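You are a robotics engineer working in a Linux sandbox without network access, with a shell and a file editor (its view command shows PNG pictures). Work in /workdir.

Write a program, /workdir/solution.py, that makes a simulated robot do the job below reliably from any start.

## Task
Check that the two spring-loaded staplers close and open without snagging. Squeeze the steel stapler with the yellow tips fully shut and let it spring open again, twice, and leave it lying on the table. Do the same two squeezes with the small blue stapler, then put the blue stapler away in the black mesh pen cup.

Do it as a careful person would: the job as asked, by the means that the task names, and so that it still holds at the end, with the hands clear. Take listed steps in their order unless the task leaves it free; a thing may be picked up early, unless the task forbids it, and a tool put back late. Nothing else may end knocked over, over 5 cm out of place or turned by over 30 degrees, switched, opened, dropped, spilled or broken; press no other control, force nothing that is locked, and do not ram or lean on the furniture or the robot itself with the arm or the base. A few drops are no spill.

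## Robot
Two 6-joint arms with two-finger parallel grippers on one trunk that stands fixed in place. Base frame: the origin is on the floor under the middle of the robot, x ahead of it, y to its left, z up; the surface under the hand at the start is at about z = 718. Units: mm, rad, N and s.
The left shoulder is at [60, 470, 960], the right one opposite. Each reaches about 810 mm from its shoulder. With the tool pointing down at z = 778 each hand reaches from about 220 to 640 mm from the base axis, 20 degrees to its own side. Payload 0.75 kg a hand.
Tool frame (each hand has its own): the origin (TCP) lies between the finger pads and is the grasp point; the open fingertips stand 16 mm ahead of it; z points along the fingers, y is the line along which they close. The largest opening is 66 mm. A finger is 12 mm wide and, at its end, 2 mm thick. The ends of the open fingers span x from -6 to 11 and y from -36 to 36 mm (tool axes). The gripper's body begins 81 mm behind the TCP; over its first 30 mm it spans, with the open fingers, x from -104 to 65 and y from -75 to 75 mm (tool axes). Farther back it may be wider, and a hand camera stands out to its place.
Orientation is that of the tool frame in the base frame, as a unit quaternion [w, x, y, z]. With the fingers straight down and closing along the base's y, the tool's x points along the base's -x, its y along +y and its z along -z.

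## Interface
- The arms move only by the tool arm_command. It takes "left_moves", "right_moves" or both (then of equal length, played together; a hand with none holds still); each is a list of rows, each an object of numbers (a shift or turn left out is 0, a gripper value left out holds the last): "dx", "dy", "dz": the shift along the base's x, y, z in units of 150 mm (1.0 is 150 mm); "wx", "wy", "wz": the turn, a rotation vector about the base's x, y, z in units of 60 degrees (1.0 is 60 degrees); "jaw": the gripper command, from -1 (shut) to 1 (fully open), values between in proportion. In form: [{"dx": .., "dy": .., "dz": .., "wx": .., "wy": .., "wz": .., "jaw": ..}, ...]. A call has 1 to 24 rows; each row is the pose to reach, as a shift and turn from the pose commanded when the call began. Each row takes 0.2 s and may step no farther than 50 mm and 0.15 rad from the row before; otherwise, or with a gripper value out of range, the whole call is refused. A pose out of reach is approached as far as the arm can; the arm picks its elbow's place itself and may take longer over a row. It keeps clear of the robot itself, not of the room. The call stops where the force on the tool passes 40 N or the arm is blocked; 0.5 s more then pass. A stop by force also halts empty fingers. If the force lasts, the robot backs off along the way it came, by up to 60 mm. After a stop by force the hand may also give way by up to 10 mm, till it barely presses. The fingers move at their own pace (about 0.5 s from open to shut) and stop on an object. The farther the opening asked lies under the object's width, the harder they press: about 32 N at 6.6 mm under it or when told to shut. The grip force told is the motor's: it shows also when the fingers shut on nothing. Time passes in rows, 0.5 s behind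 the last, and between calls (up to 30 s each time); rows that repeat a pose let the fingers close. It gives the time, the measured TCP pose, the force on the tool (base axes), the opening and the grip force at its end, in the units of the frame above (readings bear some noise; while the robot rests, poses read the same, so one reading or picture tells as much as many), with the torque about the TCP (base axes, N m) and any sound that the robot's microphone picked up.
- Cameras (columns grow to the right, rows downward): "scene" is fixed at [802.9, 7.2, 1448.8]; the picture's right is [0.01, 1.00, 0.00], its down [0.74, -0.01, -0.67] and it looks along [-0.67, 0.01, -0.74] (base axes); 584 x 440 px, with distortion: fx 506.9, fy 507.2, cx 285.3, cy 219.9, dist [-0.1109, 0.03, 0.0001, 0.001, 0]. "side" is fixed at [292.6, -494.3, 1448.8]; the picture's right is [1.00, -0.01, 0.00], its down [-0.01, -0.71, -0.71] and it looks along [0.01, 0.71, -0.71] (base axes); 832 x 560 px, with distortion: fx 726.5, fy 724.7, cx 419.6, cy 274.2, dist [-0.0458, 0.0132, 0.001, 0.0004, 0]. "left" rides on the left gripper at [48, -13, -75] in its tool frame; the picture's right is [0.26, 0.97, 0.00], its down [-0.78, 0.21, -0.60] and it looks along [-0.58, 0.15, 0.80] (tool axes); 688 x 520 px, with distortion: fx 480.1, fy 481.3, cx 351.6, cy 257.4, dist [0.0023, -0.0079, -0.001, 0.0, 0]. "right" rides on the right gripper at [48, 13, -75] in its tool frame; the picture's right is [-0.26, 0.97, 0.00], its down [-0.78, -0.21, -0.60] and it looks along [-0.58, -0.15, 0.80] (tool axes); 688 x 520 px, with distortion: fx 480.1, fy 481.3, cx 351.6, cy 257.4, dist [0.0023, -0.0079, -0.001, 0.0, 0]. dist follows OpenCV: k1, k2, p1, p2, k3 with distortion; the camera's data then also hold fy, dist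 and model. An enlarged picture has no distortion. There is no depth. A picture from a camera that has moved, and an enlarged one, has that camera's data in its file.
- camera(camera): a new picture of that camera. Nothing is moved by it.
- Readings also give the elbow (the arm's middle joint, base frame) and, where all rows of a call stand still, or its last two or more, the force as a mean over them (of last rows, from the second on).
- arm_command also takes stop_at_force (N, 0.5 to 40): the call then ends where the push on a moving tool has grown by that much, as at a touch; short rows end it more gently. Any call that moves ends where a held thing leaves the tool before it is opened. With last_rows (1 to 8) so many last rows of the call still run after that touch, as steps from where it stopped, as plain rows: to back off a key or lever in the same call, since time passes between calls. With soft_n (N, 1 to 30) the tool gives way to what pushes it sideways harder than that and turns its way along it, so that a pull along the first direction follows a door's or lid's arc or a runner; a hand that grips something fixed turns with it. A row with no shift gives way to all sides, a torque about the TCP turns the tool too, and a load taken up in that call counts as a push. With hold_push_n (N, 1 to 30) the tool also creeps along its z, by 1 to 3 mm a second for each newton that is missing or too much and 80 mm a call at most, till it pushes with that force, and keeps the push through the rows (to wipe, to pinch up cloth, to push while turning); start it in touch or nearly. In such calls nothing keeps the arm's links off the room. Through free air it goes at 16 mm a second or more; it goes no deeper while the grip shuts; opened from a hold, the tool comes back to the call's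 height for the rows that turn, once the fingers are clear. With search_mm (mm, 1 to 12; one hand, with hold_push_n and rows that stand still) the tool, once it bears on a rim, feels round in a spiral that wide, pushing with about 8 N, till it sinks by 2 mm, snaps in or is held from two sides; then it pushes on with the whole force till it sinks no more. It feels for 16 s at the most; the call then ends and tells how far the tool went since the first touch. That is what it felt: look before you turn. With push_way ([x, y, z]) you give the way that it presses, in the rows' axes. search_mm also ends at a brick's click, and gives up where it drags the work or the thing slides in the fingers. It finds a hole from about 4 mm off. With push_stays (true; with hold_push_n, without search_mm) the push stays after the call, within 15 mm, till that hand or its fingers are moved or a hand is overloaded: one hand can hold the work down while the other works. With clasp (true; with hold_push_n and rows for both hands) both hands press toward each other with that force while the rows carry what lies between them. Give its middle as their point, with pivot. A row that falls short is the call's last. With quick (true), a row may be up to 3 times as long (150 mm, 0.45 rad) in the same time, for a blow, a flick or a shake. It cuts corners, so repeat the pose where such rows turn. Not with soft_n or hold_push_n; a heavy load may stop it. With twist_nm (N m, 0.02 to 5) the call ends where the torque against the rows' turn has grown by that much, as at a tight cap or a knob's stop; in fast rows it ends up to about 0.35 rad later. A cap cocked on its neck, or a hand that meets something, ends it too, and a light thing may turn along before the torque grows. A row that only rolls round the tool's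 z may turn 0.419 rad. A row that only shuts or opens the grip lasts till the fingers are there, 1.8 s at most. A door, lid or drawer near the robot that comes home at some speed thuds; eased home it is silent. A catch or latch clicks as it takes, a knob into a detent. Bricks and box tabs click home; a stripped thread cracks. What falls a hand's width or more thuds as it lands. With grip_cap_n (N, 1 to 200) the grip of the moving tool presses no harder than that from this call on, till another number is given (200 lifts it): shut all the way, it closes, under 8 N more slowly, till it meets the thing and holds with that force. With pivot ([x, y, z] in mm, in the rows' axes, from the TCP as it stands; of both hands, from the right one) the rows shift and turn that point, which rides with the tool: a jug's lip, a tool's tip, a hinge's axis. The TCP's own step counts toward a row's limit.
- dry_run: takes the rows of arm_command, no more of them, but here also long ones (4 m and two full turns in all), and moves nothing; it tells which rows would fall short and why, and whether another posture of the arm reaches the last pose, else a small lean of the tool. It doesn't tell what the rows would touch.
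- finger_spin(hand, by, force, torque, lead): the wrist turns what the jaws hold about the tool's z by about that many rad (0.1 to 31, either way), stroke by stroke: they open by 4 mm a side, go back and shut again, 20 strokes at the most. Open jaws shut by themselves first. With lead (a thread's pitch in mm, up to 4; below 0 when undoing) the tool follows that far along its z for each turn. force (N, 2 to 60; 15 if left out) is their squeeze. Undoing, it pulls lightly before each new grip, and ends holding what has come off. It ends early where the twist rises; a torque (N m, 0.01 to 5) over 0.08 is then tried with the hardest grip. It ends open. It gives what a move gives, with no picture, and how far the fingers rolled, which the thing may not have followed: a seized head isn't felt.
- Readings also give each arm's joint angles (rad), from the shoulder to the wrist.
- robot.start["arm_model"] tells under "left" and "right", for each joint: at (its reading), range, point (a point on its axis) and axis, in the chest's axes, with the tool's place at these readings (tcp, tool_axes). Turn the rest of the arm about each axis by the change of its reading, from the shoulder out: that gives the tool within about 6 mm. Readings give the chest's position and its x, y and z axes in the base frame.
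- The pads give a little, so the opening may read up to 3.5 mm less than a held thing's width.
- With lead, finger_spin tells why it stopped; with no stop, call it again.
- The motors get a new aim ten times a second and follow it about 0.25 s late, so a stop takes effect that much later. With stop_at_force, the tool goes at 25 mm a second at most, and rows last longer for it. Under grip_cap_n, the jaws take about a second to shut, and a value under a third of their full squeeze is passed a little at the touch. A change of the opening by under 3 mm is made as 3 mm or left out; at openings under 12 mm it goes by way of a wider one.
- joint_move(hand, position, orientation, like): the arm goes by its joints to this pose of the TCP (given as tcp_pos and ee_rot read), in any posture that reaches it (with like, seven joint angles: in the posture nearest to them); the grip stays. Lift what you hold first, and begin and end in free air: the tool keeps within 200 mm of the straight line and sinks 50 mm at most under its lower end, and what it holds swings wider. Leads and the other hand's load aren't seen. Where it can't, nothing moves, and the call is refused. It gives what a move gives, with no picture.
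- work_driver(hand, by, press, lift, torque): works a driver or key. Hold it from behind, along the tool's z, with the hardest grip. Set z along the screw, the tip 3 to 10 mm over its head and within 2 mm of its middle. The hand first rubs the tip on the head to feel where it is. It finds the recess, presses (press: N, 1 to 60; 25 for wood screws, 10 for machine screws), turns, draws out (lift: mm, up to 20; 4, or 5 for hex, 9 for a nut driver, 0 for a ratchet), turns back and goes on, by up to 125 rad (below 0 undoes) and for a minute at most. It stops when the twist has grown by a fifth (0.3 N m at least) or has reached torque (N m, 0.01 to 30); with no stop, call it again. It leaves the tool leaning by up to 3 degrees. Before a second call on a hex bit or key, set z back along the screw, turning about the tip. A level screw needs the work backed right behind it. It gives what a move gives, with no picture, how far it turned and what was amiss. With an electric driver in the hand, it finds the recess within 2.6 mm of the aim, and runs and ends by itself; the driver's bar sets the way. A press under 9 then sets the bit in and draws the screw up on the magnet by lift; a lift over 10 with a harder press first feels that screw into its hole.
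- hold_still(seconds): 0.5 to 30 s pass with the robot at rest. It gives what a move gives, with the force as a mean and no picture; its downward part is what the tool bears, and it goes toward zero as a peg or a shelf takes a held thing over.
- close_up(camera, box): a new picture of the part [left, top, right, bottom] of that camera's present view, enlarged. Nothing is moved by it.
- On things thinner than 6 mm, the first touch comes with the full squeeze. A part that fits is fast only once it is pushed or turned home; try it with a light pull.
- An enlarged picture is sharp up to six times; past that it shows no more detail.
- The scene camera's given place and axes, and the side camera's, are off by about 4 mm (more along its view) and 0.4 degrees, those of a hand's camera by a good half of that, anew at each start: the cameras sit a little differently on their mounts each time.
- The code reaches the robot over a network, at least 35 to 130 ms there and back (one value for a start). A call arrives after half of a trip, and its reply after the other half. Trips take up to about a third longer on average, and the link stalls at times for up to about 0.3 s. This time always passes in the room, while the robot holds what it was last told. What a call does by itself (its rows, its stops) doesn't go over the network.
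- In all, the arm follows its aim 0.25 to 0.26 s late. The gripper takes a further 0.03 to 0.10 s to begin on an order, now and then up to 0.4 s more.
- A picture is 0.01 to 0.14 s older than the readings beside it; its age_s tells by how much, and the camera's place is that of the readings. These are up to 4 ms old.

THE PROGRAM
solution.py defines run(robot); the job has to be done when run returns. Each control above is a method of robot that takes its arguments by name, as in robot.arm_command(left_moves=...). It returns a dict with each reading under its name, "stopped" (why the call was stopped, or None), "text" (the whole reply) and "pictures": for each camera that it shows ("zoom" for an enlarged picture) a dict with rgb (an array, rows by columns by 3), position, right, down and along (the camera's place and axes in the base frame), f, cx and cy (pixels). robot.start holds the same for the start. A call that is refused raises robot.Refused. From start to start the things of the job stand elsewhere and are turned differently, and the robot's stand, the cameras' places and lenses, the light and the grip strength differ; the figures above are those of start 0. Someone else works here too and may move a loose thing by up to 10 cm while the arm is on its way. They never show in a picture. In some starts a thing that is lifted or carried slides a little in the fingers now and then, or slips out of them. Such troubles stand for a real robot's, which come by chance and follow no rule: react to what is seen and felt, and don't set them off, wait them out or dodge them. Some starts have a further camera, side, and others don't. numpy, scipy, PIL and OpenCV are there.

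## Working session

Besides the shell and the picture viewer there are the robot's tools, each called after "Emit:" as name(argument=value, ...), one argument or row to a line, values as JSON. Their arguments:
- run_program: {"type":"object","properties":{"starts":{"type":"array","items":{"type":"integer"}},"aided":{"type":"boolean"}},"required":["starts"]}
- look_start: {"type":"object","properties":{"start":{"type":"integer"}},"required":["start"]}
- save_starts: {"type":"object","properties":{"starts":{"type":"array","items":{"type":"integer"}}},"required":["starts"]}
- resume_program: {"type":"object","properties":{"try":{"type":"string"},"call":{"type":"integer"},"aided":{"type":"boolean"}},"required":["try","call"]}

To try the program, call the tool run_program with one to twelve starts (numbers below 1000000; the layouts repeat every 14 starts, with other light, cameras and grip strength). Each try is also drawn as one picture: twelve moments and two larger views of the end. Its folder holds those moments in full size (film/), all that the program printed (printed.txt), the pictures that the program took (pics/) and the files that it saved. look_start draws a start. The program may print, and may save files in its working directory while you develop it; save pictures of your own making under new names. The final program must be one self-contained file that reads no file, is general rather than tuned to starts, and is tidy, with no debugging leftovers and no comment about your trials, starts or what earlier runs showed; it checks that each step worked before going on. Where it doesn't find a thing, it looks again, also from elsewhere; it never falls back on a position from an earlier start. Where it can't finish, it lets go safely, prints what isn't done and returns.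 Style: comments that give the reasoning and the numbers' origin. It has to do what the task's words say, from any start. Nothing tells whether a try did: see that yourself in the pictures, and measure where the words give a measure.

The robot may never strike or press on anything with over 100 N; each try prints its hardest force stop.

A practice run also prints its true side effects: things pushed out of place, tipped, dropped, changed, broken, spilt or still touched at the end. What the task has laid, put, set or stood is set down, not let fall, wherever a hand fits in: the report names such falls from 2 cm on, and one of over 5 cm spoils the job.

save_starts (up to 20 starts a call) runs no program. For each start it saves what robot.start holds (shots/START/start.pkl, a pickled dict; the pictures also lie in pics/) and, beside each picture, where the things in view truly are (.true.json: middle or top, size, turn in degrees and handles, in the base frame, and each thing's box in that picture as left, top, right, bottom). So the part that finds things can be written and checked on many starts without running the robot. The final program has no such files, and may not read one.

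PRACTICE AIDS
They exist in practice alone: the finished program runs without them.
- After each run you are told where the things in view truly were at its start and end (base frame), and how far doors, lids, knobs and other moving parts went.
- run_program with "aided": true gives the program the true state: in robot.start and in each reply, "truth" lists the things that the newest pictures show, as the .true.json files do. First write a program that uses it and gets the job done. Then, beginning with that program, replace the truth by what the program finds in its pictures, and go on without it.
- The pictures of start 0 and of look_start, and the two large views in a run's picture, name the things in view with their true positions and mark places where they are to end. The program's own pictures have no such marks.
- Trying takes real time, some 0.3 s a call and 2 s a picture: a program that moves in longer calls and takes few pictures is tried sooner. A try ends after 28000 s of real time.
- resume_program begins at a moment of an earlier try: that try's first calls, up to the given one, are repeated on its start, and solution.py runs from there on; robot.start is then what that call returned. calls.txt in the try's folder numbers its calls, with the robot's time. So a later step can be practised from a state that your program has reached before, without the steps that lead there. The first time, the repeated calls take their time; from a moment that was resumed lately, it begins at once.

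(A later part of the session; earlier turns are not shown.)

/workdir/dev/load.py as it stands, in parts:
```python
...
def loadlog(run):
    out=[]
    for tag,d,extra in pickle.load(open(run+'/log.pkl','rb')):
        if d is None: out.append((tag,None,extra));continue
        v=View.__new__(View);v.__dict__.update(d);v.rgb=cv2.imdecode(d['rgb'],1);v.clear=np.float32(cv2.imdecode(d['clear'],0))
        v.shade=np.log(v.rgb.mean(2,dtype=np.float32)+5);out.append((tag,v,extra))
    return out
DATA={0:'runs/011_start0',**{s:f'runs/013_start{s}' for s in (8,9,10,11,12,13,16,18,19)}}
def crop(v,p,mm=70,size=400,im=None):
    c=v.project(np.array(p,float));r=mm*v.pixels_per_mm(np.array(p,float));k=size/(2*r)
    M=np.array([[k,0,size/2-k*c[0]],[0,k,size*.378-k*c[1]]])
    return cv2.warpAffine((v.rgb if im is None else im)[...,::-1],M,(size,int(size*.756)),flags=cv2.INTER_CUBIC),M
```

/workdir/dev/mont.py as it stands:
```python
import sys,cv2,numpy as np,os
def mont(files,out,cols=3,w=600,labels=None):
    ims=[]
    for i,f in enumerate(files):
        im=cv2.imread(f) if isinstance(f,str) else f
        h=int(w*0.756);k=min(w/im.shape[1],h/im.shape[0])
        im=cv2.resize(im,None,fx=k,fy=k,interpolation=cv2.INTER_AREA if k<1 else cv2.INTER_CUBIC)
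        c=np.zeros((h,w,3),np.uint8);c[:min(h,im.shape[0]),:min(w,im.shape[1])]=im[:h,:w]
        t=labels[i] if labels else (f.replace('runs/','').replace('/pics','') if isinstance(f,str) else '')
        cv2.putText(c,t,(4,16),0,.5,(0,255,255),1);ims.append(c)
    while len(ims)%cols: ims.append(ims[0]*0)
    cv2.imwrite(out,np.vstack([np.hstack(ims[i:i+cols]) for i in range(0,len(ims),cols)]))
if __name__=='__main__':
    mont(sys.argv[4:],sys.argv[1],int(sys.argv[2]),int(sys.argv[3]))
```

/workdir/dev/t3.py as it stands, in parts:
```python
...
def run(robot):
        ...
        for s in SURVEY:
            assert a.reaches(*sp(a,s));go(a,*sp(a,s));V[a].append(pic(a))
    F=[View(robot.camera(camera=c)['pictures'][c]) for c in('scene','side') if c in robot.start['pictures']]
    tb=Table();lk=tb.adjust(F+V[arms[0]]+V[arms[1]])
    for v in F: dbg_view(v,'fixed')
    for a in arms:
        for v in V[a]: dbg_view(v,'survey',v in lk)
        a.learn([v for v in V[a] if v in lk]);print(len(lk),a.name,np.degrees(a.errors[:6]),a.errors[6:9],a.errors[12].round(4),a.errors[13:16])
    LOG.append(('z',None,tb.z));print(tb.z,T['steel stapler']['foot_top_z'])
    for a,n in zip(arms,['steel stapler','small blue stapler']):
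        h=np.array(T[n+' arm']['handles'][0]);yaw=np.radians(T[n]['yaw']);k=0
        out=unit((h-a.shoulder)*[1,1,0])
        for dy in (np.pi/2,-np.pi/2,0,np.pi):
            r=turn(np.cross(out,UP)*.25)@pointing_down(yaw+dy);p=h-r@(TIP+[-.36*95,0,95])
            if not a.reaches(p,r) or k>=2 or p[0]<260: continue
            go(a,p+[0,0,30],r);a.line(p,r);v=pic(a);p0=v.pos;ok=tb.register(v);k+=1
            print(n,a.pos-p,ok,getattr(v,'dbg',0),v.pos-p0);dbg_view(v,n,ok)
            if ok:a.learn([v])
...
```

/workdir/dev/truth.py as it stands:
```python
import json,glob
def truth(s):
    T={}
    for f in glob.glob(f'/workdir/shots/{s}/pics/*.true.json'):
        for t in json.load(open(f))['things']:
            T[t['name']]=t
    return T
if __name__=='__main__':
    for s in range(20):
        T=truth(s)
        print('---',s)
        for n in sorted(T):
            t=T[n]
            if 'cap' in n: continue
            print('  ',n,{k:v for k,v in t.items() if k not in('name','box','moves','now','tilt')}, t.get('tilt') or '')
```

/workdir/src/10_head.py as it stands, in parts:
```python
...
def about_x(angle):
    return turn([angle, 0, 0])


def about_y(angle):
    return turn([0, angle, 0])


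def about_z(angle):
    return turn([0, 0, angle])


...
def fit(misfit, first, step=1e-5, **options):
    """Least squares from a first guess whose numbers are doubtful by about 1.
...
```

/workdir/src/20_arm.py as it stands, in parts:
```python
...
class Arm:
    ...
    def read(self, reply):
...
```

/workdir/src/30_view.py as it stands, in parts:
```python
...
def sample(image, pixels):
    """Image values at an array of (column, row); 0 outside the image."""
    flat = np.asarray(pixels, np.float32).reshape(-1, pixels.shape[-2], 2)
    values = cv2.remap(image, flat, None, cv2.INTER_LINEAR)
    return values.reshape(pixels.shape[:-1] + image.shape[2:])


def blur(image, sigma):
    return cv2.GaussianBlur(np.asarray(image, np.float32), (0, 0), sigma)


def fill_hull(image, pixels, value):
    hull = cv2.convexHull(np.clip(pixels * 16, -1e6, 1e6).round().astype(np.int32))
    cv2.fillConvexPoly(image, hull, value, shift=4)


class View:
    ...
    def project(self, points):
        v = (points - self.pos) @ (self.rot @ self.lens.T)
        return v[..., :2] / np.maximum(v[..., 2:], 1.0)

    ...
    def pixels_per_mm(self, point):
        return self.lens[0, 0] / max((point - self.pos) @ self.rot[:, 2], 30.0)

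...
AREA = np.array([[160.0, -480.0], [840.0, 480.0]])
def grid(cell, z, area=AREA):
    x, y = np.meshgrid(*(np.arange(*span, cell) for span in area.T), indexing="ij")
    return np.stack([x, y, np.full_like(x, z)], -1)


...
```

View /tmp/m.png

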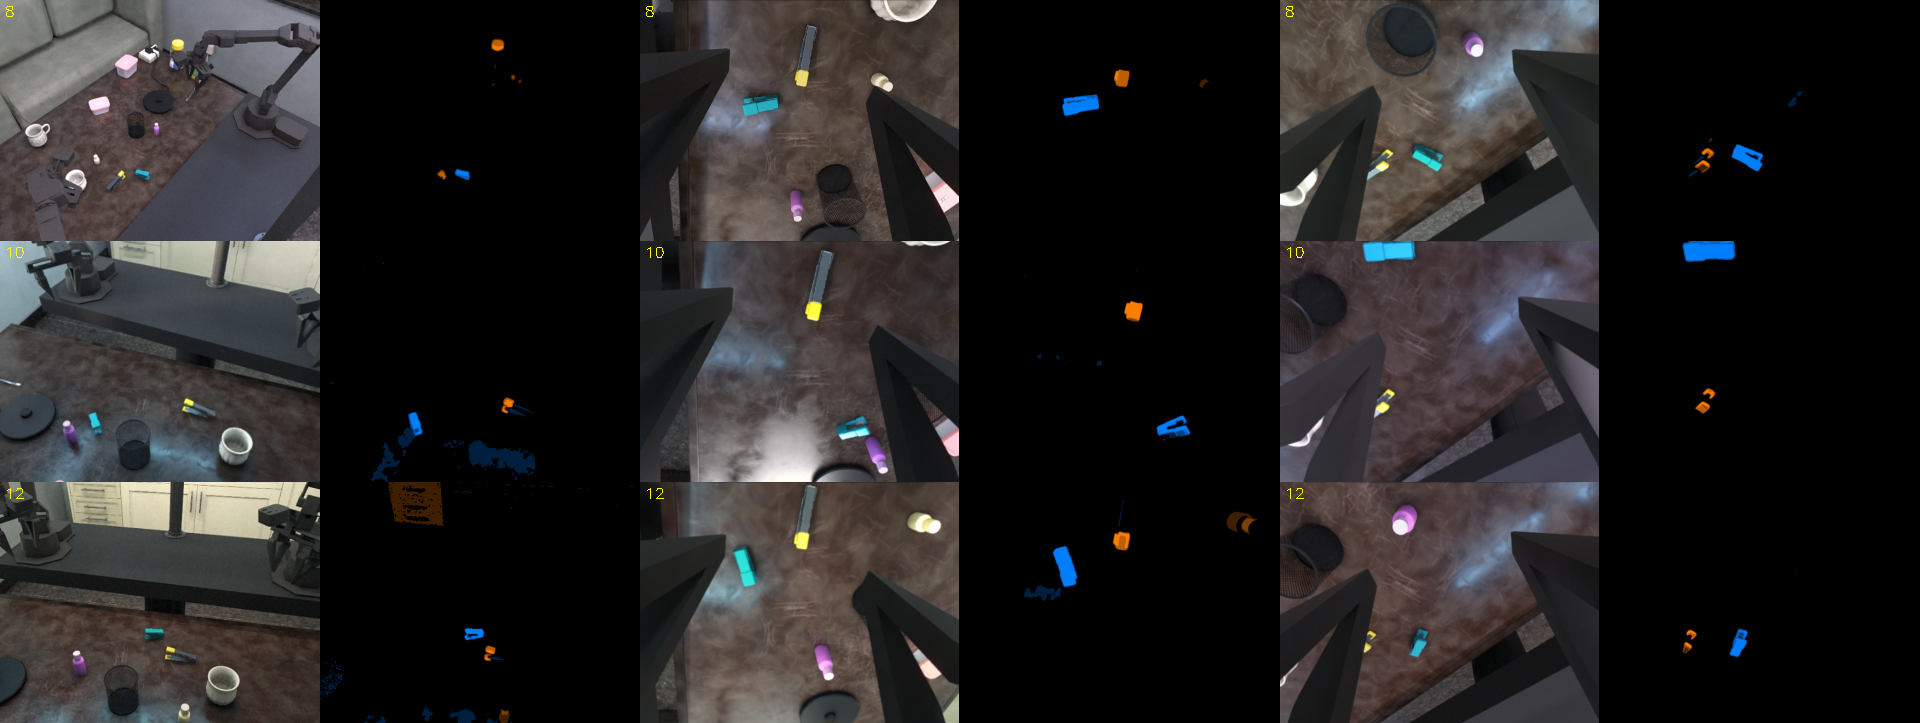

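```bash
cd /workdir && cat > src/40_stapler.py <<'E'
# --------------------------------------------------------------------------
# The staplers
# --------------------------------------------------------------------------

# The staplers' parts when shut, at nominal size, measured in close pictures.
# x runs from the middle to the nose, z up from the sole. Per line: x from and
# to, half width, z from and to, whether it is on the hinged arm, and whether
# it has the stapler's colour. The lines run from the bottom up: base, base
# cap, anvil, magazine, cheeks, channel, top cap.
STEEL_PARTS = np.array([[-46, 30, 7.5, 0, 3, 0, 0],
                        [26, 46, 8.5, 0, 6, 0, 1],
                        [20, 40, 4.5, 5, 6, 0, 0],
                        [-40, 38, 5, 7, 15, 1, 0],
                        [-46, -27, 8.5, 0, 21, 0, 0],
                        [-45, 22, 7, 13, 21, 1, 0],
                        [21, 46, 8.5, 15, 23.4, 1, 1]], float)
BLUE_PARTS = np.array([[-30.5, 15, 9.5, 0, 4, 0, 1],
                       [12, 30.5, 10.5, 0, 6, 0, 1],
                       [10, 24, 5, 5, 6, 0, 0],
                       [-24, 22, 6, 7, 15, 1, 0],
                       [-30.5, -11.5, 10.5, 0, 21, 0, 1],
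                       [-29.5, 10, 9, 13, 21, 1, 1],
                       [8, 30.5, 10.5, 15, 23.4, 1, 1]], float)
HINGE = np.array([6.0, 0.0, 15.0])  # from the rear end of the sole
SPRUNG = np.radians(13.0)  # the arm's slope at rest; shut, it is level


def box_points(low, high, bevel=0.0):
    """The corners of a box, each cut off by the bevel."""
    signs = np.array(list(itertools.product((-1, 1), repeat=3)))[:, None]
    low, high = np.array(low, float), np.array(high, float)
    points = (high + low) / 2 + signs * ((high - low) / 2 - bevel * (1 - np.eye(3)))
    return points.reshape(-1, 3)


class Stapler:
    """A stapler's model, fitted to the outlines of its coloured parts."""

    PATCH = 96  # mm, at 1 mm a pixel: the coloured parts with room around them

    def __init__(self, name, parts, lacks):
        self.name, self.parts = name, parts
        self.lacks = lacks  # the colour channel that its colour is short of
        self.hinge = HINGE + [parts[0, 0], 0, 0]
        self.boxes = np.array([box_points([x0, -y, z0], [x1, y, z1], 1.0 if k in (1, 6) else 0)
                               for k, (x0, x1, y, z0, z1) in enumerate(parts[:, :5])])
        self.scale = 1.0

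    def put(self, x, y, yaw, scale, gape, roll, floor):
        """Lay the model on the floor with its coloured parts' middle over x, y."""
        self.state = np.array([x, y, yaw, scale, gape])
        self.yaw, self.scale, self.gape, self.roll, self.floor = yaw, scale, gape, roll, floor
        swung = (self.boxes - self.hinge) @ about_y(-gape).T + self.hinge
        self.rot = about_z(yaw) @ about_x(roll)
        points = scale * np.where(self.parts[:, 5, None, None], swung, self.boxes) @ self.rot.T
        self.origin = np.array([x, y, floor - points[..., 2].min()])
        self.origin[:2] -= points[self.parts[:, 6] > 0].mean((0, 1))[:2]
        self.points = points + self.origin
        self.middle = self.points[self.parts[:, 6] > 0].mean((0, 1))

    def tint(self, view):
        """How purely each pixel has the stapler's colour (0 for grey, under 1)."""
        rgb = blur(view.rgb, 0.7)
        full = np.delete(rgb, self.lacks, 2)
        # The 20 keeps the noise of black pixels from counting as colour.
        return (full.min(2) - rgb[..., self.lacks]) / (full.max(2) + 20) * view.clear

    def patch(self, view, tint, point):
        """The surroundings of a point as a view shows them: coloured or not."""
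        zoom = 1 / view.pixels_per_mm(point)
        shift = self.PATCH / 2 - zoom * view.project(point)
        tint, clear = (cv2.warpAffine(image, np.c_[zoom * np.eye(2), shift], (self.PATCH,) * 2)
                       for image in (blur(tint, max(0.3, 0.4 / zoom)), view.clear))
        # The outline lies where the tint has fallen to about half of its peak.
        peak = max(np.sort(tint, None)[-100], 0.25)
        return view, zoom, shift, np.clip((tint / peak - 0.35) / 0.35, 0, 1), clear > 0.99

    def draw(self, view, zoom, shift):
        """The model's coloured parts as that patch would show them."""
        image = np.zeros((4 * self.PATCH,) * 2, np.uint8)
        pixels = 4 * (zoom * view.project(self.points) + shift) + 1.5
        order = np.arange(len(self.parts))
        if (view.pos - self.middle) @ self.rot[:, 2] < 0:
            order = order[::-1]
        for k in order:
            fill_hull(image, pixels[k], 255 * self.parts[k, 6])
        return cv2.resize(image, (self.PATCH,) * 2, interpolation=cv2.INTER_AREA) / np.float32(255)


E
cat > /tmp/shape.py <<'E'
exec(open('dev/load.py').read())
which=sys.argv[1];name={'s':'steel stapler','b':'small blue stapler'}[which]
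P={'s':STEEL_PARTS,'b':BLUE_PARTS}[which].copy();lacks={'s':2,'b':0}[which]
sets=[]
for s,d in DATA.items():
    L=loadlog(d);T=truth(s);z=[e for t,v,e in L if t=='z'][0];st=Stapler(name,P,lacks)
    sc=(T['steel stapler']['size'][0]+T['small blue stapler']['size'][0]+T['black mesh pen cup']['size'][2]+T['black mesh pen cup']['size'][0])/(92+61+96+80)
    yaw=np.radians(T[name]['yaw']);st.put(0,0,yaw,sc,SPRUNG,0,z);xy=np.array(T[name]['centre'][:2])-st.origin[:2];st.put(*xy,yaw,sc,SPRUNG,0,z)
    pa=[st.patch(v,st.tint(v),st.middle) for t,v,e in L if v is not None and t!='fixed']
    pa=[p for p in pa if p[3].sum()>200 and p[4][38:58,38:58].mean()>.7]
    sets.append([s,np.r_[xy,yaw,0],sc,z,pa])
def res(st,S,x,gape=SPRUNG,sig=1):
    st.put(x[0],x[1],x[2],S[2],gape,0,S[3]+x[3])
    return np.concatenate([blur((st.draw(*p[:3])-p[3])*p[4],sig)[::2,::2].ravel() for p in S[4]])
U=np.array([1,1,.03,1e-6])
free=[(k,j) for k in range(7) for j in range(5) if not(j==3 and P[k,3]==0) and (k,j) not in((0,0),(2,3))]
if which=='s': free=[f for f in free if f[0]!=4 and not(f[0] in(3,5) and f[1]==0)]
P0=P.copy();g=0
for it in range(3):
    st=Stapler(name,P,lacks)
    for S in sets:
        for sig in ((3,1) if it==0 else (1,)):
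            def m(x): S[1]=x*U;return res(st,S,S[1],SPRUNG+g*.02,sig)
            fit(m,S[1]/U,.3,max_nfev=6)
    def m(x):
        global g
        for (k,j),v in zip(free,x): P[k,j]=P0[k,j]+v
        g=x[-1];st=Stapler(name,P,lacks)
        return np.concatenate([res(st,S,S[1],SPRUNG+g*.02) for S in sets]+[x*.5,[g*50]])
    r=fit(m,np.array([P[f]-P0[f] for f in free]+[g]),.3,max_nfev=5);print(r@r,g)
print(P)
st=Stapler(name,P,lacks);ims=[]
for S in sets:
    res(st,S,S[1]);T=truth(S[0])[name];print(S[0],len(S[4]),round(S[2],3),st.origin-np.r_[T['centre'][:2],T['foot_top_z'][0]],round(np.degrees(st.yaw)-T['yaw'],1))
    if S[0] in(0,9,16,19):
      for p in S[4]:
        d=st.draw(*p[:3]);ims.append(np.uint8(255*np.dstack([p[3],d*p[4],np.maximum(p[3],.3*~p[4])])))
mont(ims,f'/tmp/m{which}.png',10,180)
E
(time python3 /tmp/shape.py s > /tmp/s.txt) 2>&1 | grep real & (python3 /tmp/shape.py b > /tmp/b.txt); wait; cat /tmp/s.txt /tmp/b.txt; python3 -c "
import cv2,numpy as np
cv2.imwrite('/tmp/m.png',np.vstack([cv2.imread('/tmp/ms.png'),cv2.imread('/tmp/mb.png')]))"
```

```text
real	0m17.497s
625.8383484985142 0.0008743663675763901
581.0447921974732 -0.0002318194084688119
568.5694353426635 -0.0002318194084688119
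[[-46.   30.    7.5   0.    3.    0.    0. ]
 [ 28.3  45.9   9.    0.    5.3   0.    1. ]
 [ 20.1  38.8   4.7   5.    6.7   0.    0. ]
 [-40.   37.6   4.1   7.1  15.    1.    0. ]
 [-46.  -27.    8.5   0.   21.    0.    0. ]
 [-45.   21.7   7.1  13.2  21.    1.    0. ]
 [ 21.8  44.9   8.7  15.3  22.6   1.    1. ]]
0 8 1.0 [-0.6  0.5 -0.4] 0.9
8 8 1.0 [-3.   0.8 -3.5] -0.6
9 9 0.945 [-1.7 -1.6 -0.7] 1.1
10 8 1.033 [ 0.5  0.8 -2.7] 1.0
11 7 1.097 [-0.  -1.9  0.3] 0.1
12 6 0.948 [ 0.4  4.3 -1.9] 0.8
13 8 1.009 [ 0.1  0.8 -1.9] 1.5
16 8 1.061 [ 2.2  3.8 -1.9] -0.3
18 10 1.0 [ 0.6 -4.9  0.2] 2.1
19 9 1.055 [-4.7 -0.9  1.7] 1.0
801.4725393957826 0.0009519786472201735
787.2211020721533 0.0004291189861344609
785.5885867518475 0.0004291189861344609
[[-30.5  14.8   9.7   0.    1.4   0.    1. ]
 [ 12.5  29.8   9.9   0.    4.7   0.    1. ]
 [ 10.1  23.7   4.    5.    7.4   0.    0. ]
 [-23.9  19.7   5.9   5.7  15.    1.    0. ]
 [-29.5 -11.6   9.8   0.   21.    0.    1. ]
 [-30.3  11.    9.7  16.4  19.1   1.    1. ]
 [  7.   29.8  10.2  15.2  22.2   1.    1. ]]
0 7 1.0 [ 0.3  1.6 -0.4] -0.3
8 7 1.0 [-3.   1.  -3.5] 0.4
9 7 0.945 [-2.3 -1.2 -0.7] 0.0
10 9 1.033 [ 1.7  2.4 -2.7] 0.2
11 4 1.097 [-0.5 -2.5  0.3] 0.7
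12 7 0.948 [ 0.   4.9 -1.9] 0.5
13 8 1.009 [ 0.7  2.5 -1.9] 0.2
16 3 1.061 [ 2.4  3.4 -1.9] 0.7
18 7 1.0 [ 2.6 -4.5  0.2] 0.5
19 7 1.055 [-3.4 -1.7  1.7] 0.0
```

View /tmp/m.png

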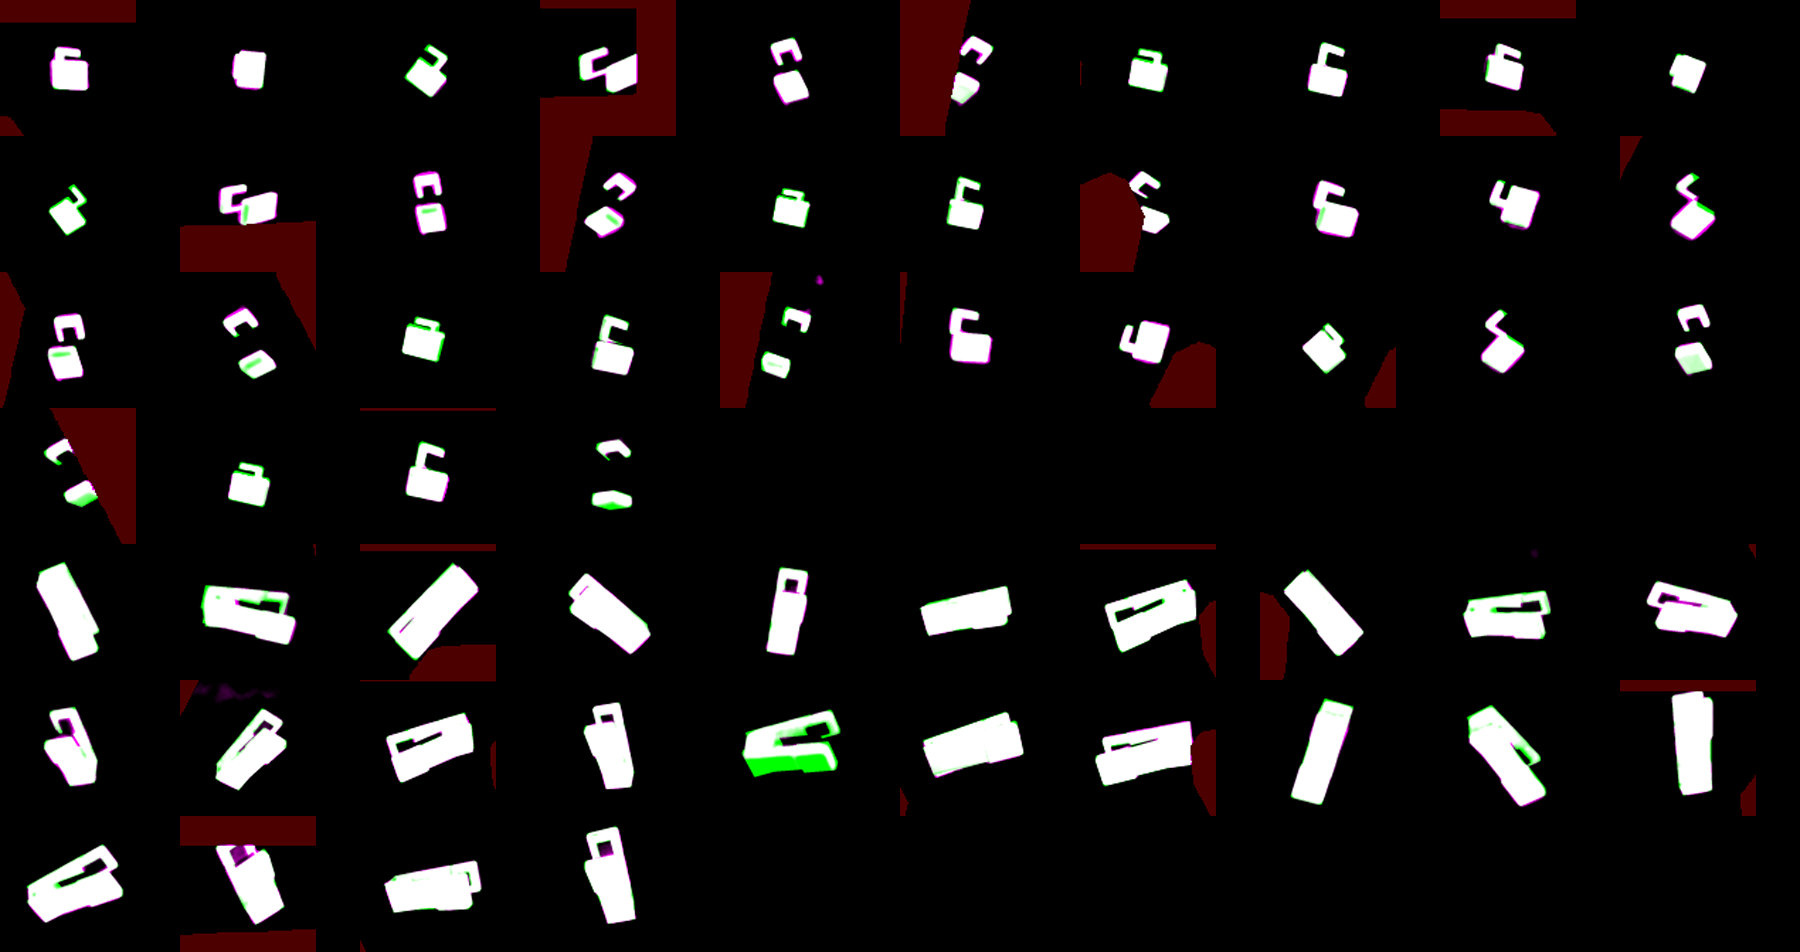

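```bash
cd /workdir && cat > src/40_stapler.py <<'E'
# --------------------------------------------------------------------------
# The staplers
# --------------------------------------------------------------------------

# The staplers' parts when shut, at nominal size, measured in close pictures.
# x runs from the middle to the nose, z up from the sole. Per line: x from and
# to, half width, z from and to, bevel, whether it is on the hinged arm, and
# whether it has the stapler's colour. Later lines cover earlier ones.
STEEL_PARTS = np.array([[-46.0, 30.0, 7.5, 0.0, 1.5, 0, 0, 0],  # sole
                        [28.3, 46.0, 8.9, 0.0, 5.3, 1, 0, 1],  # lower tip
                        [20.0, 38.8, 4.7, 5.0, 6.7, 0, 0, 0],  # anvil
                        [-40.0, 37.6, 4.1, 7.0, 15.0, 0, 1, 0],  # magazine
                        [-46.0, -27.0, 8.5, 0.0, 21.0, 0, 0, 0],  # hinge cheeks
                        [-45.0, 21.7, 7.1, 13.0, 21.0, 0, 1, 0],  # cover
                        [21.8, 44.9, 8.7, 15.3, 22.6, 1, 1, 1]])  # cap
BLUE_PARTS = np.array([[-30.5, 14.8, 9.7, 0.0, 1.5, 0, 0, 1],
                       [12.5, 29.8, 9.9, 0.0, 4.7, 1, 0, 1],
                       [10.1, 23.7, 4.0, 5.0, 7.0, 0, 0, 0],
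                       [-24.0, 19.7, 5.9, 6.0, 15.0, 0, 1, 0],
                       [-29.8, -11.6, 9.9, 0.0, 21.0, 0, 0, 1],
                       [-30.3, 11.0, 9.6, 16.4, 19.1, 0, 1, 1],
                       [7.0, 29.8, 10.2, 15.2, 22.2, 1, 1, 1]])
HINGE = np.array([6.0, 0.0, 15.0])  # from the rear end of the sole
SPRUNG = np.radians(13.0)  # the hinged arm's slope at rest; shut, it is level
# A stapler lies on its sole; after a fall also on either side or on its back.
LIES = [np.eye(3), about_x(np.pi / 2), about_x(-np.pi / 2), about_x(np.pi) @ about_y(SPRUNG)]


def box_points(low, high, bevel=0.0):
    """The corners of a box, each cut off by the bevel."""
    signs = np.array(list(itertools.product((-1, 1), repeat=3)))[:, None]
    low, high = np.array(low, float), np.array(high, float)
    points = (high + low) / 2 + signs * ((high - low) / 2 - bevel * (1 - np.eye(3)))
    return points.reshape(-1, 3)


class Stapler:
    """A stapler's model, fitted to the outlines of its coloured parts."""

    PATCH = 96  # pixels of 1 mm: the coloured parts with room around them
    # The fit's units for x, y, yaw, scale and gape: each moves an outline by
    # about 2 mm, which is the width of its blurred edge.
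    UNITS = np.array([2.0, 2.0, 0.1, 0.06, 0.05])

    def __init__(self, name, parts, lacks, floor):
        self.name, self.floor = name, floor
        self.lacks = lacks  # the one of R, G, B that its colour is short of
        self.parts = parts
        self.hinge = HINGE + [parts[0, 0], 0, 0]
        self.boxes = np.array([box_points([x0, -y, z0], [x1, y, z1], bevel)
                               for x0, x1, y, z0, z1, bevel in parts[:, :6]])
        self.hinged, self.coloured = parts[:, 6] > 0, parts[:, 7] > 0
        self.size = 1.0, 0.07  # scale and its doubt; sizes vary by some percent

    def put(self, state, lie):
        """Lay the model down with the middle of its coloured parts over x, y."""
        self.state, self.lie = np.array(state, float), lie
        x, y, self.yaw, self.scale, self.gape = state
        self.rot = about_z(self.yaw) @ LIES[lie]
        swung = (self.boxes - self.hinge) @ about_y(-self.gape).T + self.hinge
        points = np.where(self.hinged[:, None, None], swung, self.boxes)
        points = self.scale * points @ self.rot.T
        self.origin = np.array([x, y, self.floor - points[..., 2].min()])
        self.origin[:2] -= points[self.coloured].mean((0, 1))[:2]
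        self.points = points + self.origin
        self.middle = self.points[self.coloured].mean((0, 1))

    def tint(self, view):
        """How purely each pixel has the stapler's colour: its parts give 0.35
        to 0.8, the table's glare and off-white things mostly under 0.25."""
        rgb = blur(view.rgb, 0.7)
        green, other = rgb[..., 1], rgb[..., 2 - self.lacks]
        # The 20 keeps the noise of black pixels from counting as colour.
        return (view.clear * (np.minimum(green, other) - rgb[..., self.lacks])
                / (np.maximum(green, other) + 20))

    def patch(self, view, point):
        """Round a point, where the view shows the colour and where it can tell."""
        zoom = 1 / view.pixels_per_mm(point)
        shift = self.PATCH / 2 - zoom * view.project(point)
        tint, clear, pale = (
            cv2.warpAffine(image, np.c_[zoom * np.eye(2), shift], (self.PATCH,) * 2)
            for image in (blur(self.tint(view), max(0.3, 0.4 / zoom)), view.clear,
                          view.rgb[..., self.lacks]))
        # The outline lies where the tint has fallen to about half of its peak.
        peak = max(np.sort(tint, None)[-100], 0.3)
        shown = np.clip((tint / peak - 0.35) / 0.35, 0, 1)
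        # Pale pixels may be a highlight on the stapler, or a bottle before it.
        return view, zoom, shift, shown, (clear > 0.99) & ((pale < 150) | (shown > 0.9))

    def draw(self, view, zoom, shift):
        """The model's coloured parts as such a patch would show them."""
        image = np.zeros((4 * self.PATCH,) * 2, np.uint8)  # for quarter pixels
        pixels = 4 * (zoom * view.project(self.points) + shift) + 1.5
        from_above = (view.pos - self.middle) @ self.rot[:, 2] > 0
        for k in range(len(pixels))[::1 if from_above else -1]:
            fill_hull(image, pixels[k], 255 if self.coloured[k] else 0)
        return np.float32(cv2.resize(image, (self.PATCH,) * 2,
                                     interpolation=cv2.INTER_AREA)) / 255

    def settle(self, patches, rough=False):
        """Fit the model to the patches; if rough, only its place and yaw.
        Returns how far the outlines overlap, from 0 to 1."""
        first, count = self.state, 3 if rough else 5

        def misfit(change):
            self.put(first + np.pad(change, (0, 5 - count)) * self.UNITS, self.lie)
            # Outlines are off by some tenths of a mm all round, which costs
            # as much as a residual of 2; the size's doubt is weighed alike.
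            return np.concatenate([[2 * (self.scale - self.size[0]) / self.size[1]]] + [
                blur((self.draw(*where) - shown) * told, 3 if rough else 1)[::2, ::2].ravel()
                for *where, shown, told in patches])

        fit(misfit, np.zeros(count), 0.4 if rough else 0.15, max_nfev=7, ftol=0.01)
        pairs = np.array([(self.draw(*where) * told, shown * told)
                          for *where, shown, told in patches])
        # The 20 mm2 make an empty patch a mismatch.
        return pairs.min(1).sum() / (pairs.max(1).sum() + 20)

    def find(self, views, may_have_fallen=False):
        """Search the whole table, by views from several places. True if found."""
        # At these heights lie the blue stapler's body and the steel one's cap.
        points = np.array([grid(4.0, self.floor + height) for height in (15, 35)])
        votes = np.array([np.clip(sample(blur(self.tint(view), 1.5), view.project(points))
                                  - 0.2, 0, 0.25) for view in views])
        total = ndimage.gaussian_filter(votes.sum(0), (0, 2, 2))
        best = np.unravel_index(total.argmax(), total.shape)
        patches = [self.patch(view, points[best]) for view in views]
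        # Leave out views in which it is hidden; the smallest face has 150 mm2.
        patches = [patch for patch in patches if patch[3][24:-24, 24:-24].sum() > 150]
        patches.sort(key=lambda patch: patch[1] / patch[4].mean())
        if not patches:
            return False
        tried = []
        for lie in range(len(LIES) if may_have_fallen else 1):
            for yaw in np.arange(8) * np.pi / 4:
                self.put([*points[best][:2], yaw, self.size[0], SPRUNG], lie)
                tried.append((self.settle(patches[:5], rough=True), self.state, lie))
        finals = []
        for _, state, lie in sorted(tried, key=lambda t: -t[0])[:4]:
            self.put(state, lie)
            finals.append((self.settle(patches[:7]), self.state, lie))
        overlap, state, lie = max(finals, key=lambda t: t[0])
        self.put(state, lie)
        self.dbg = len(patches), [(round(float(o), 2), round(np.degrees(s[2]))) for o, s, l in finals]  #DBG
        return overlap > 0.7 and abs(self.scale - 1) < 0.2


E
cat > src/45_cup.py <<'E'
# --------------------------------------------------------------------------
# The pen cup
# --------------------------------------------------------------------------

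class Cup:
    """The mesh cup. Its wall hardly shows, but its wire rim and its dark
    bottom do; seen from above at their heights, both are circles."""

    RIM, BOTTOM, HEIGHT = 39.0, 36.0, 95.0  # nominal radii and height

    def __init__(self, floor):
        self.floor = floor
        self.scales = np.arange(0.88, 1.17, 0.04)  # sizes vary by some percent

    @staticmethod
    def circles(views, points, cell, radius, order):
        """How well the views' edges follow a circle round each of the points,
        from -1 to 1. Order 1 asks for a dark inside, order 2 for any edge."""
        edges, weights = 0, 0
        for view in views:
            pixels = view.project(points)
            fineness = view.lens[0, 0] * cell / (1.3 * (view.pos[2] - points[0, 0, 2]))
            shade = blur(sample(blur(view.shade, max(0.3, 0.4 * fineness)), pixels), 0.8)
            seen = cv2.erode(np.float32(sample(view.clear, pixels) > 0.99), None, iterations=3)
            dx, dy = np.gradient(shade / cell)
            # Only the direction counts, once an edge beats the grain's 2 % a mm.
            edges = edges + seen * ((dx + 1j * dy) / np.sqrt(dx * dx + dy * dy + 4e-4)) ** order
            weights = weights + seen
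        span = cell * np.arange(-int(radius / cell) - 4, int(radius / cell) + 5)
        offsets = span[:, None] + 1j * span
        ring = np.exp(-0.5 * ((np.abs(offsets) - radius) / 1.5) ** 2)
        ring /= ring.sum()
        outward = ring * np.exp(1j * order * np.angle(offsets))
        score = (cv2.filter2D(edges.real, -1, outward.real)
                 + cv2.filter2D(edges.imag, -1, outward.imag))
        # Half a view is added, so that a short arc in one view can't win.
        return score / (cv2.filter2D(weights, -1, ring) + 0.5)

    def best_place(self, views, area, cell, scales):
        found = []
        for scale in scales:
            rim = grid(cell, self.floor + scale * self.HEIGHT, area)
            rims = self.circles(views, rim, cell, scale * self.RIM, 2)
            bottoms = self.circles(views, grid(cell, self.floor + 3, area), cell,
                                   scale * self.BOTTOM, 1)
            score = np.sqrt(np.maximum(rims, 0) * np.maximum(bottoms, 0))
            best = np.unravel_index(score.argmax(), score.shape)
            found.append((score[best], rim[best], scale))
            far = np.linalg.norm(rim - rim[best], axis=-1) > 15  #DBG
            found[-1] += ((round(float(rims[best]), 2), round(float(bottoms[best]), 2), round(float(score[far].max()), 2)),)  #DBG
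        self.dbg = max(found, key=lambda f: f[0])[3]; found = [f[:3] for f in found]  #DBG
        return max(found, key=lambda f: f[0])


E
cat > /tmp/a.py <<'E'
exec(open('dev/load.py').read())
for s,d in DATA.items():
    L=loadlog(d);T=truth(s);z=[e for t,v,e in L if t=='z'][0];V=[v for t,v,e in L if t in('fixed','survey')]
    for name,P,lacks in (('steel stapler',STEEL_PARTS,2),('small blue stapler',BLUE_PARTS,0)):
        st=Stapler(name,P,lacks,z);t0=time.time();ok=st.find(V);t=T[name]
        print(s,name[:5],ok,round(time.time()-t0,1),st.origin[:2]-t['centre'][:2],round((np.degrees(st.yaw)-t['yaw']+180)%360-180,1),round(st.scale-T['steel stapler']['size'][0]/92,3),round(np.degrees(st.gape),1),st.dbg)
        st.size=st.scale,.015;s0=st.state
        for tag,v,e in L:
            if tag==name:
                st.put(s0,0);o=st.settle([st.patch(v,st.middle)]);print('      close',round(float(o),2),(st.state-s0)*[1,1,57,100,57],end='')
        print()
    c=Cup(z);t0=time.time();sc,p,k=c.best_place(V,AREA,2.,c.scales);t=T['black mesh pen cup'];print('   cup',round(time.time()-t0,1),round(float(sc),2),p-np.r_[t['centre'][:2],t['foot_top_z'][1]],round(k-t['size'][2]/96,2),c.dbg)
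E
python3 /tmp/a.py
```

```text
0 steel True 0.5 [-0.   1.4] -0.4 0.029 12.4 (9, [(0.86, 276), (0.86, 276), (0.86, 276), (0.86, 275)])
      close 0.87 [-0.9  0.2 -2.2 -0.1 -3.5]      close 0.9 [ 0.6  0.3  1.2 -0.  -0.9]
0 small True 0.5 [0.  1.7] -0.3 0.003 12.9 (7, [(0.9, 305), (0.9, 304), (0.9, -55), (0.79, 125)])
      close 0.95 [-0.  -0.   0.6 -0.2 -0.9]      close 0.94 [ 0.2 -0.1 -0.1 -0.2  0.2]
   cup 1.8 0.29 [ 2.  2. 10.] 0.12 (0.15, 0.53, 0.15)
8 steel True 0.5 [-2.9  2.2] -1.0 0.039 12.2 (8, [(0.83, 268), (0.83, 269), (0.83, 268), (0.83, 266)])
      close 0.85 [-0.6  0.3  1.4 -0.2 -2.9]      close 0.89 [ 0.9  0.3  1.4 -0.1 -1.5]
8 small True 0.5 [-3.2  1. ] 0.4 -0.009 13.8 (6, [(0.91, 196), (0.91, 196), (0.91, 196), (0.79, 17)])
      close 0.94 [ 0.3  0.2  0.   0.1 -0.9]      close 0.95 [ 0.2 -0.  -0.7  0.2 -0.2]
   cup 1.7 0.36 [-1.   2.   3.1] 0.08 (0.29, 0.46, 0.2)
9 steel True 0.5 [-1.9 -0.4] 1.7 0.037 12.0 (8, [(0.86, 266), (0.86, 266), (0.86, 266), (0.86, 266)])
      close 0.82 [-0.7 -0.1  3.5 -0.2 -2.7]      close 0.85 [ 0.9  0.3 -0.7 -0.2 -1.3]
9 small True 0.5 [-2.3 -1.2] 0.2 -0.003 12.7 (6, [(0.9, 327), (0.9, -33), (0.9, 327), (0.78, 147)])
      close 0.96 [ 0.2 -0.1 -0.7  0.1  0.7]      close 0.96 [ 0.1  0.1 -0.2  0.1 -0.2]
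   cup 1.7 0.38 [0.  2.  7.1] 0.09 (0.26, 0.55, 0.19)
10 steel True 0.5 [1.  2.3] 0.1 0.044 11.9 (8, [(0.85, 273), (0.85, 273), (0.85, 273), (0.85, 273)])
      close 0.84 [-0.6  0.4  2.4 -0.2 -2. ]      close 0.88 [ 0.7  0.4 -0.5 -0.2 -0.9]
10 small True 0.5 [1.8 2.3] 0.4 0.0 13.5 (9, [(0.94, 47), (0.94, 47), (0.94, 47), (0.82, 226)])
      close 0.96 [-0.1 -0.1 -0.7 -0.2 -0.7]      close 0.97 [-0.3 -0.4 -0.6 -0.1 -0. ]
   cup 1.7 0.26 [210.  230.  -10.5] -0.07 (0.45, 0.15, 0.21)
11 steel True 0.5 [ 0.8 -1.5] -1.0 0.016 12.9 (6, [(0.86, 264), (0.86, 263), (0.86, 264), (0.85, 262)])
      close 0.84 [-0.7  0.5  3.3 -0.3 -2. ]      close 0.9 [ 0.3  0.3  1.6 -0.1 -0.6]
11 small True 0.6 [-0.6 -2.5] 0.6 0.014 13.3 (7, [(0.91, 192), (0.91, 192), (0.91, 192), (0.76, 11)])

   cup 1.7 0.27 [0.  3.  5.5] 0.07 (0.29, 0.25, 0.2)
12 steel True 0.5 [1.7 7.1] -1.7 0.071 11.6 (7, [(0.85, 271), (0.85, 271), (0.85, 271), (0.85, 270)])
      close 0.84 [-0.6 -0.2  2.3 -0.2 -2.9]      close 0.89 [ 1.   0.2  1.3 -0.1 -1.6]
12 small True 0.5 [-0.1  4.8] 0.5 -0.003 13.5 (6, [(0.91, 296), (0.91, 296), (0.77, 114), (0.77, 113)])
      close 0.95 [ 0.1  0.2  0.4 -0.  -0.2]      close 0.94 [ 0.4  0.4 -0.4  0.1 -0.4]
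   cup 1.7 0.34 [1.  6.  9.7] 0.13 (0.16, 0.72, 0.19)
13 steel True 0.5 [1.9 1.6] -1.7 0.026 12.6 (8, [(0.84, 268), (0.83, 268), (0.84, 270), (0.83, 265)])
      close 0.83 [-0.7  0.2  1.6 -0.3 -2.5]      close 0.88 [ 0.6  0.4  1.9 -0.2 -1.2]
13 small True 0.5 [0.6 2.4] 0.3 0.003 13.4 (9, [(0.93, 34), (0.93, 34), (0.93, 34), (0.93, 394)])
      close 0.95 [ 0.8  0.3 -0.3  0.1 -3.2]
   cup 1.7 0.37 [-5.   3.  -0.1] 0.03 (0.42, 0.32, 0.19)
16 steel True 0.5 [2.4 4.6] -0.4 0.024 12.9 (8, [(0.85, 263), (0.85, 262), (0.85, 263), (0.84, 261)])
      close 0.83 [-0.7  0.3  4.5 -0.3 -2.8]      close 0.87 [ 0.4  0.5  0.9 -0.2 -0.8]
16 small True 0.5 [2.  2.9] 1.7 0.005 12.9 (5, [(0.88, 28), (0.88, 28), (0.75, 209), (0.75, 209)])
      close 0.96 [ 0.4  0.2 -0.9 -0.3  0.3]      close 0.97 [ 0.2 -0.1 -1.1 -0.1  0.5]
   cup 1.7 0.33 [3.  6.  7.3] 0.1 (0.22, 0.5, 0.17)
18 steel True 0.5 [ 1.7 -4.7] 0.3 0.017 12.7 (9, [(0.87, 267), (0.87, 267), (0.87, 267), (0.87, 266)])
      close 0.88 [-0.8  0.1 -1.9 -0.  -4.2]      close 0.86 [ 0.6  0.4 -0.7 -0.2 -0.8]
18 small True 0.6 [ 2.5 -4.7] 1.2 0.015 13.4 (8, [(0.92, 158), (0.92, 158), (0.83, -22), (0.83, 338)])
      close 0.95 [ 0.3 -0.4 -0.2 -0.2 -0.1]      close 0.97 [ 0.6 -0.4 -0.8 -0.  -1.9]
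   cup 1.7 0.28 [ 6. -7.  3.] 0.04 (0.28, 0.29, 0.21)
19 steel True 0.5 [-3.6 -0.3] -0.8 0.018 12.7 (9, [(0.86, 268), (0.86, 270), (0.86, 269), (0.86, 268)])
      close 0.86 [-0.5  0.2  2.6 -0.2 -1.9]      close 0.9 [ 0.5  0.5  0.9 -0.  -0.5]
19 small True 0.5 [-3.4 -1.7] 0.5 -0.001 13.6 (7, [(0.92, 263), (0.92, 263), (0.92, 264), (0.8, 81)])
      close 0.96 [ 0.2 -0.2 -0.2  0.  -0.2]      close 0.94 [ 0.1 -0.1 -0.7  0.  -1.7]
   cup 1.6 0.33 [-3.   2.  10.9] 0.11 (0.2, 0.55, 0.16)
```

```bash
cd /workdir && cat > /tmp/a.py <<'E'
exec(open('dev/load.py').read())
ims=[];R=[];B=[]
for s,d in DATA.items():
    L=loadlog(d);T=truth(s);z=[e for t,v,e in L if t=='z'][0];V=[v for t,v,e in L if t in('fixed','survey')]
    t=T['black mesh pen cup'];k=(t['size'][2]+t['size'][0]+T['steel stapler']['size'][0])/(96+80+92);c=np.array(t['centre'])
    area=np.array([c[:2]-70,c[:2]+70])
    if s in (10,11,19):
        n=0
        for v in V:
            if sample(v.clear,v.project(c[None]))[0]>.9 and n<6: ims.append(np.uint8(np.clip(crop(v,c,100,300)[0]*1.6,0,255)));n+=1
    f=lambda h,r,o:Cup.circles(V,grid(1.,z+h*k,area),1.,r*k,o)[60:80,60:80].max()
    R.append([[f(h,r,2) for r in (37,38,39,40,41)] for h in (89,92,95,98)])
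    B.append([[f(h,r,1) for r in (35,37,38,39,40,41)] for h in (0,4,8,12)])
print(np.mean(R,0)*100);print(np.mean(B,0)*100)
mont(ims,'/tmp/m.png',6,300)
E
python3 /tmp/a.py
```

```text
[[24.1 25.7 27.2 28.  28.4]
 [35.9 40.6 44.3 45.3 43.7]
 [42.8 51.2 57.3 59.5 56.6]
 [41.2 46.9 50.2 49.8 45.9]]
[[24.7 25.7 26.9 30.5 41.4 51.8]
 [24.3 25.3 26.1 30.3 45.9 61.1]
 [20.8 23.2 31.1 36.8 39.7 43.4]
 [19.3 23.5 28.4 32.2 34.7 36.6]]
```

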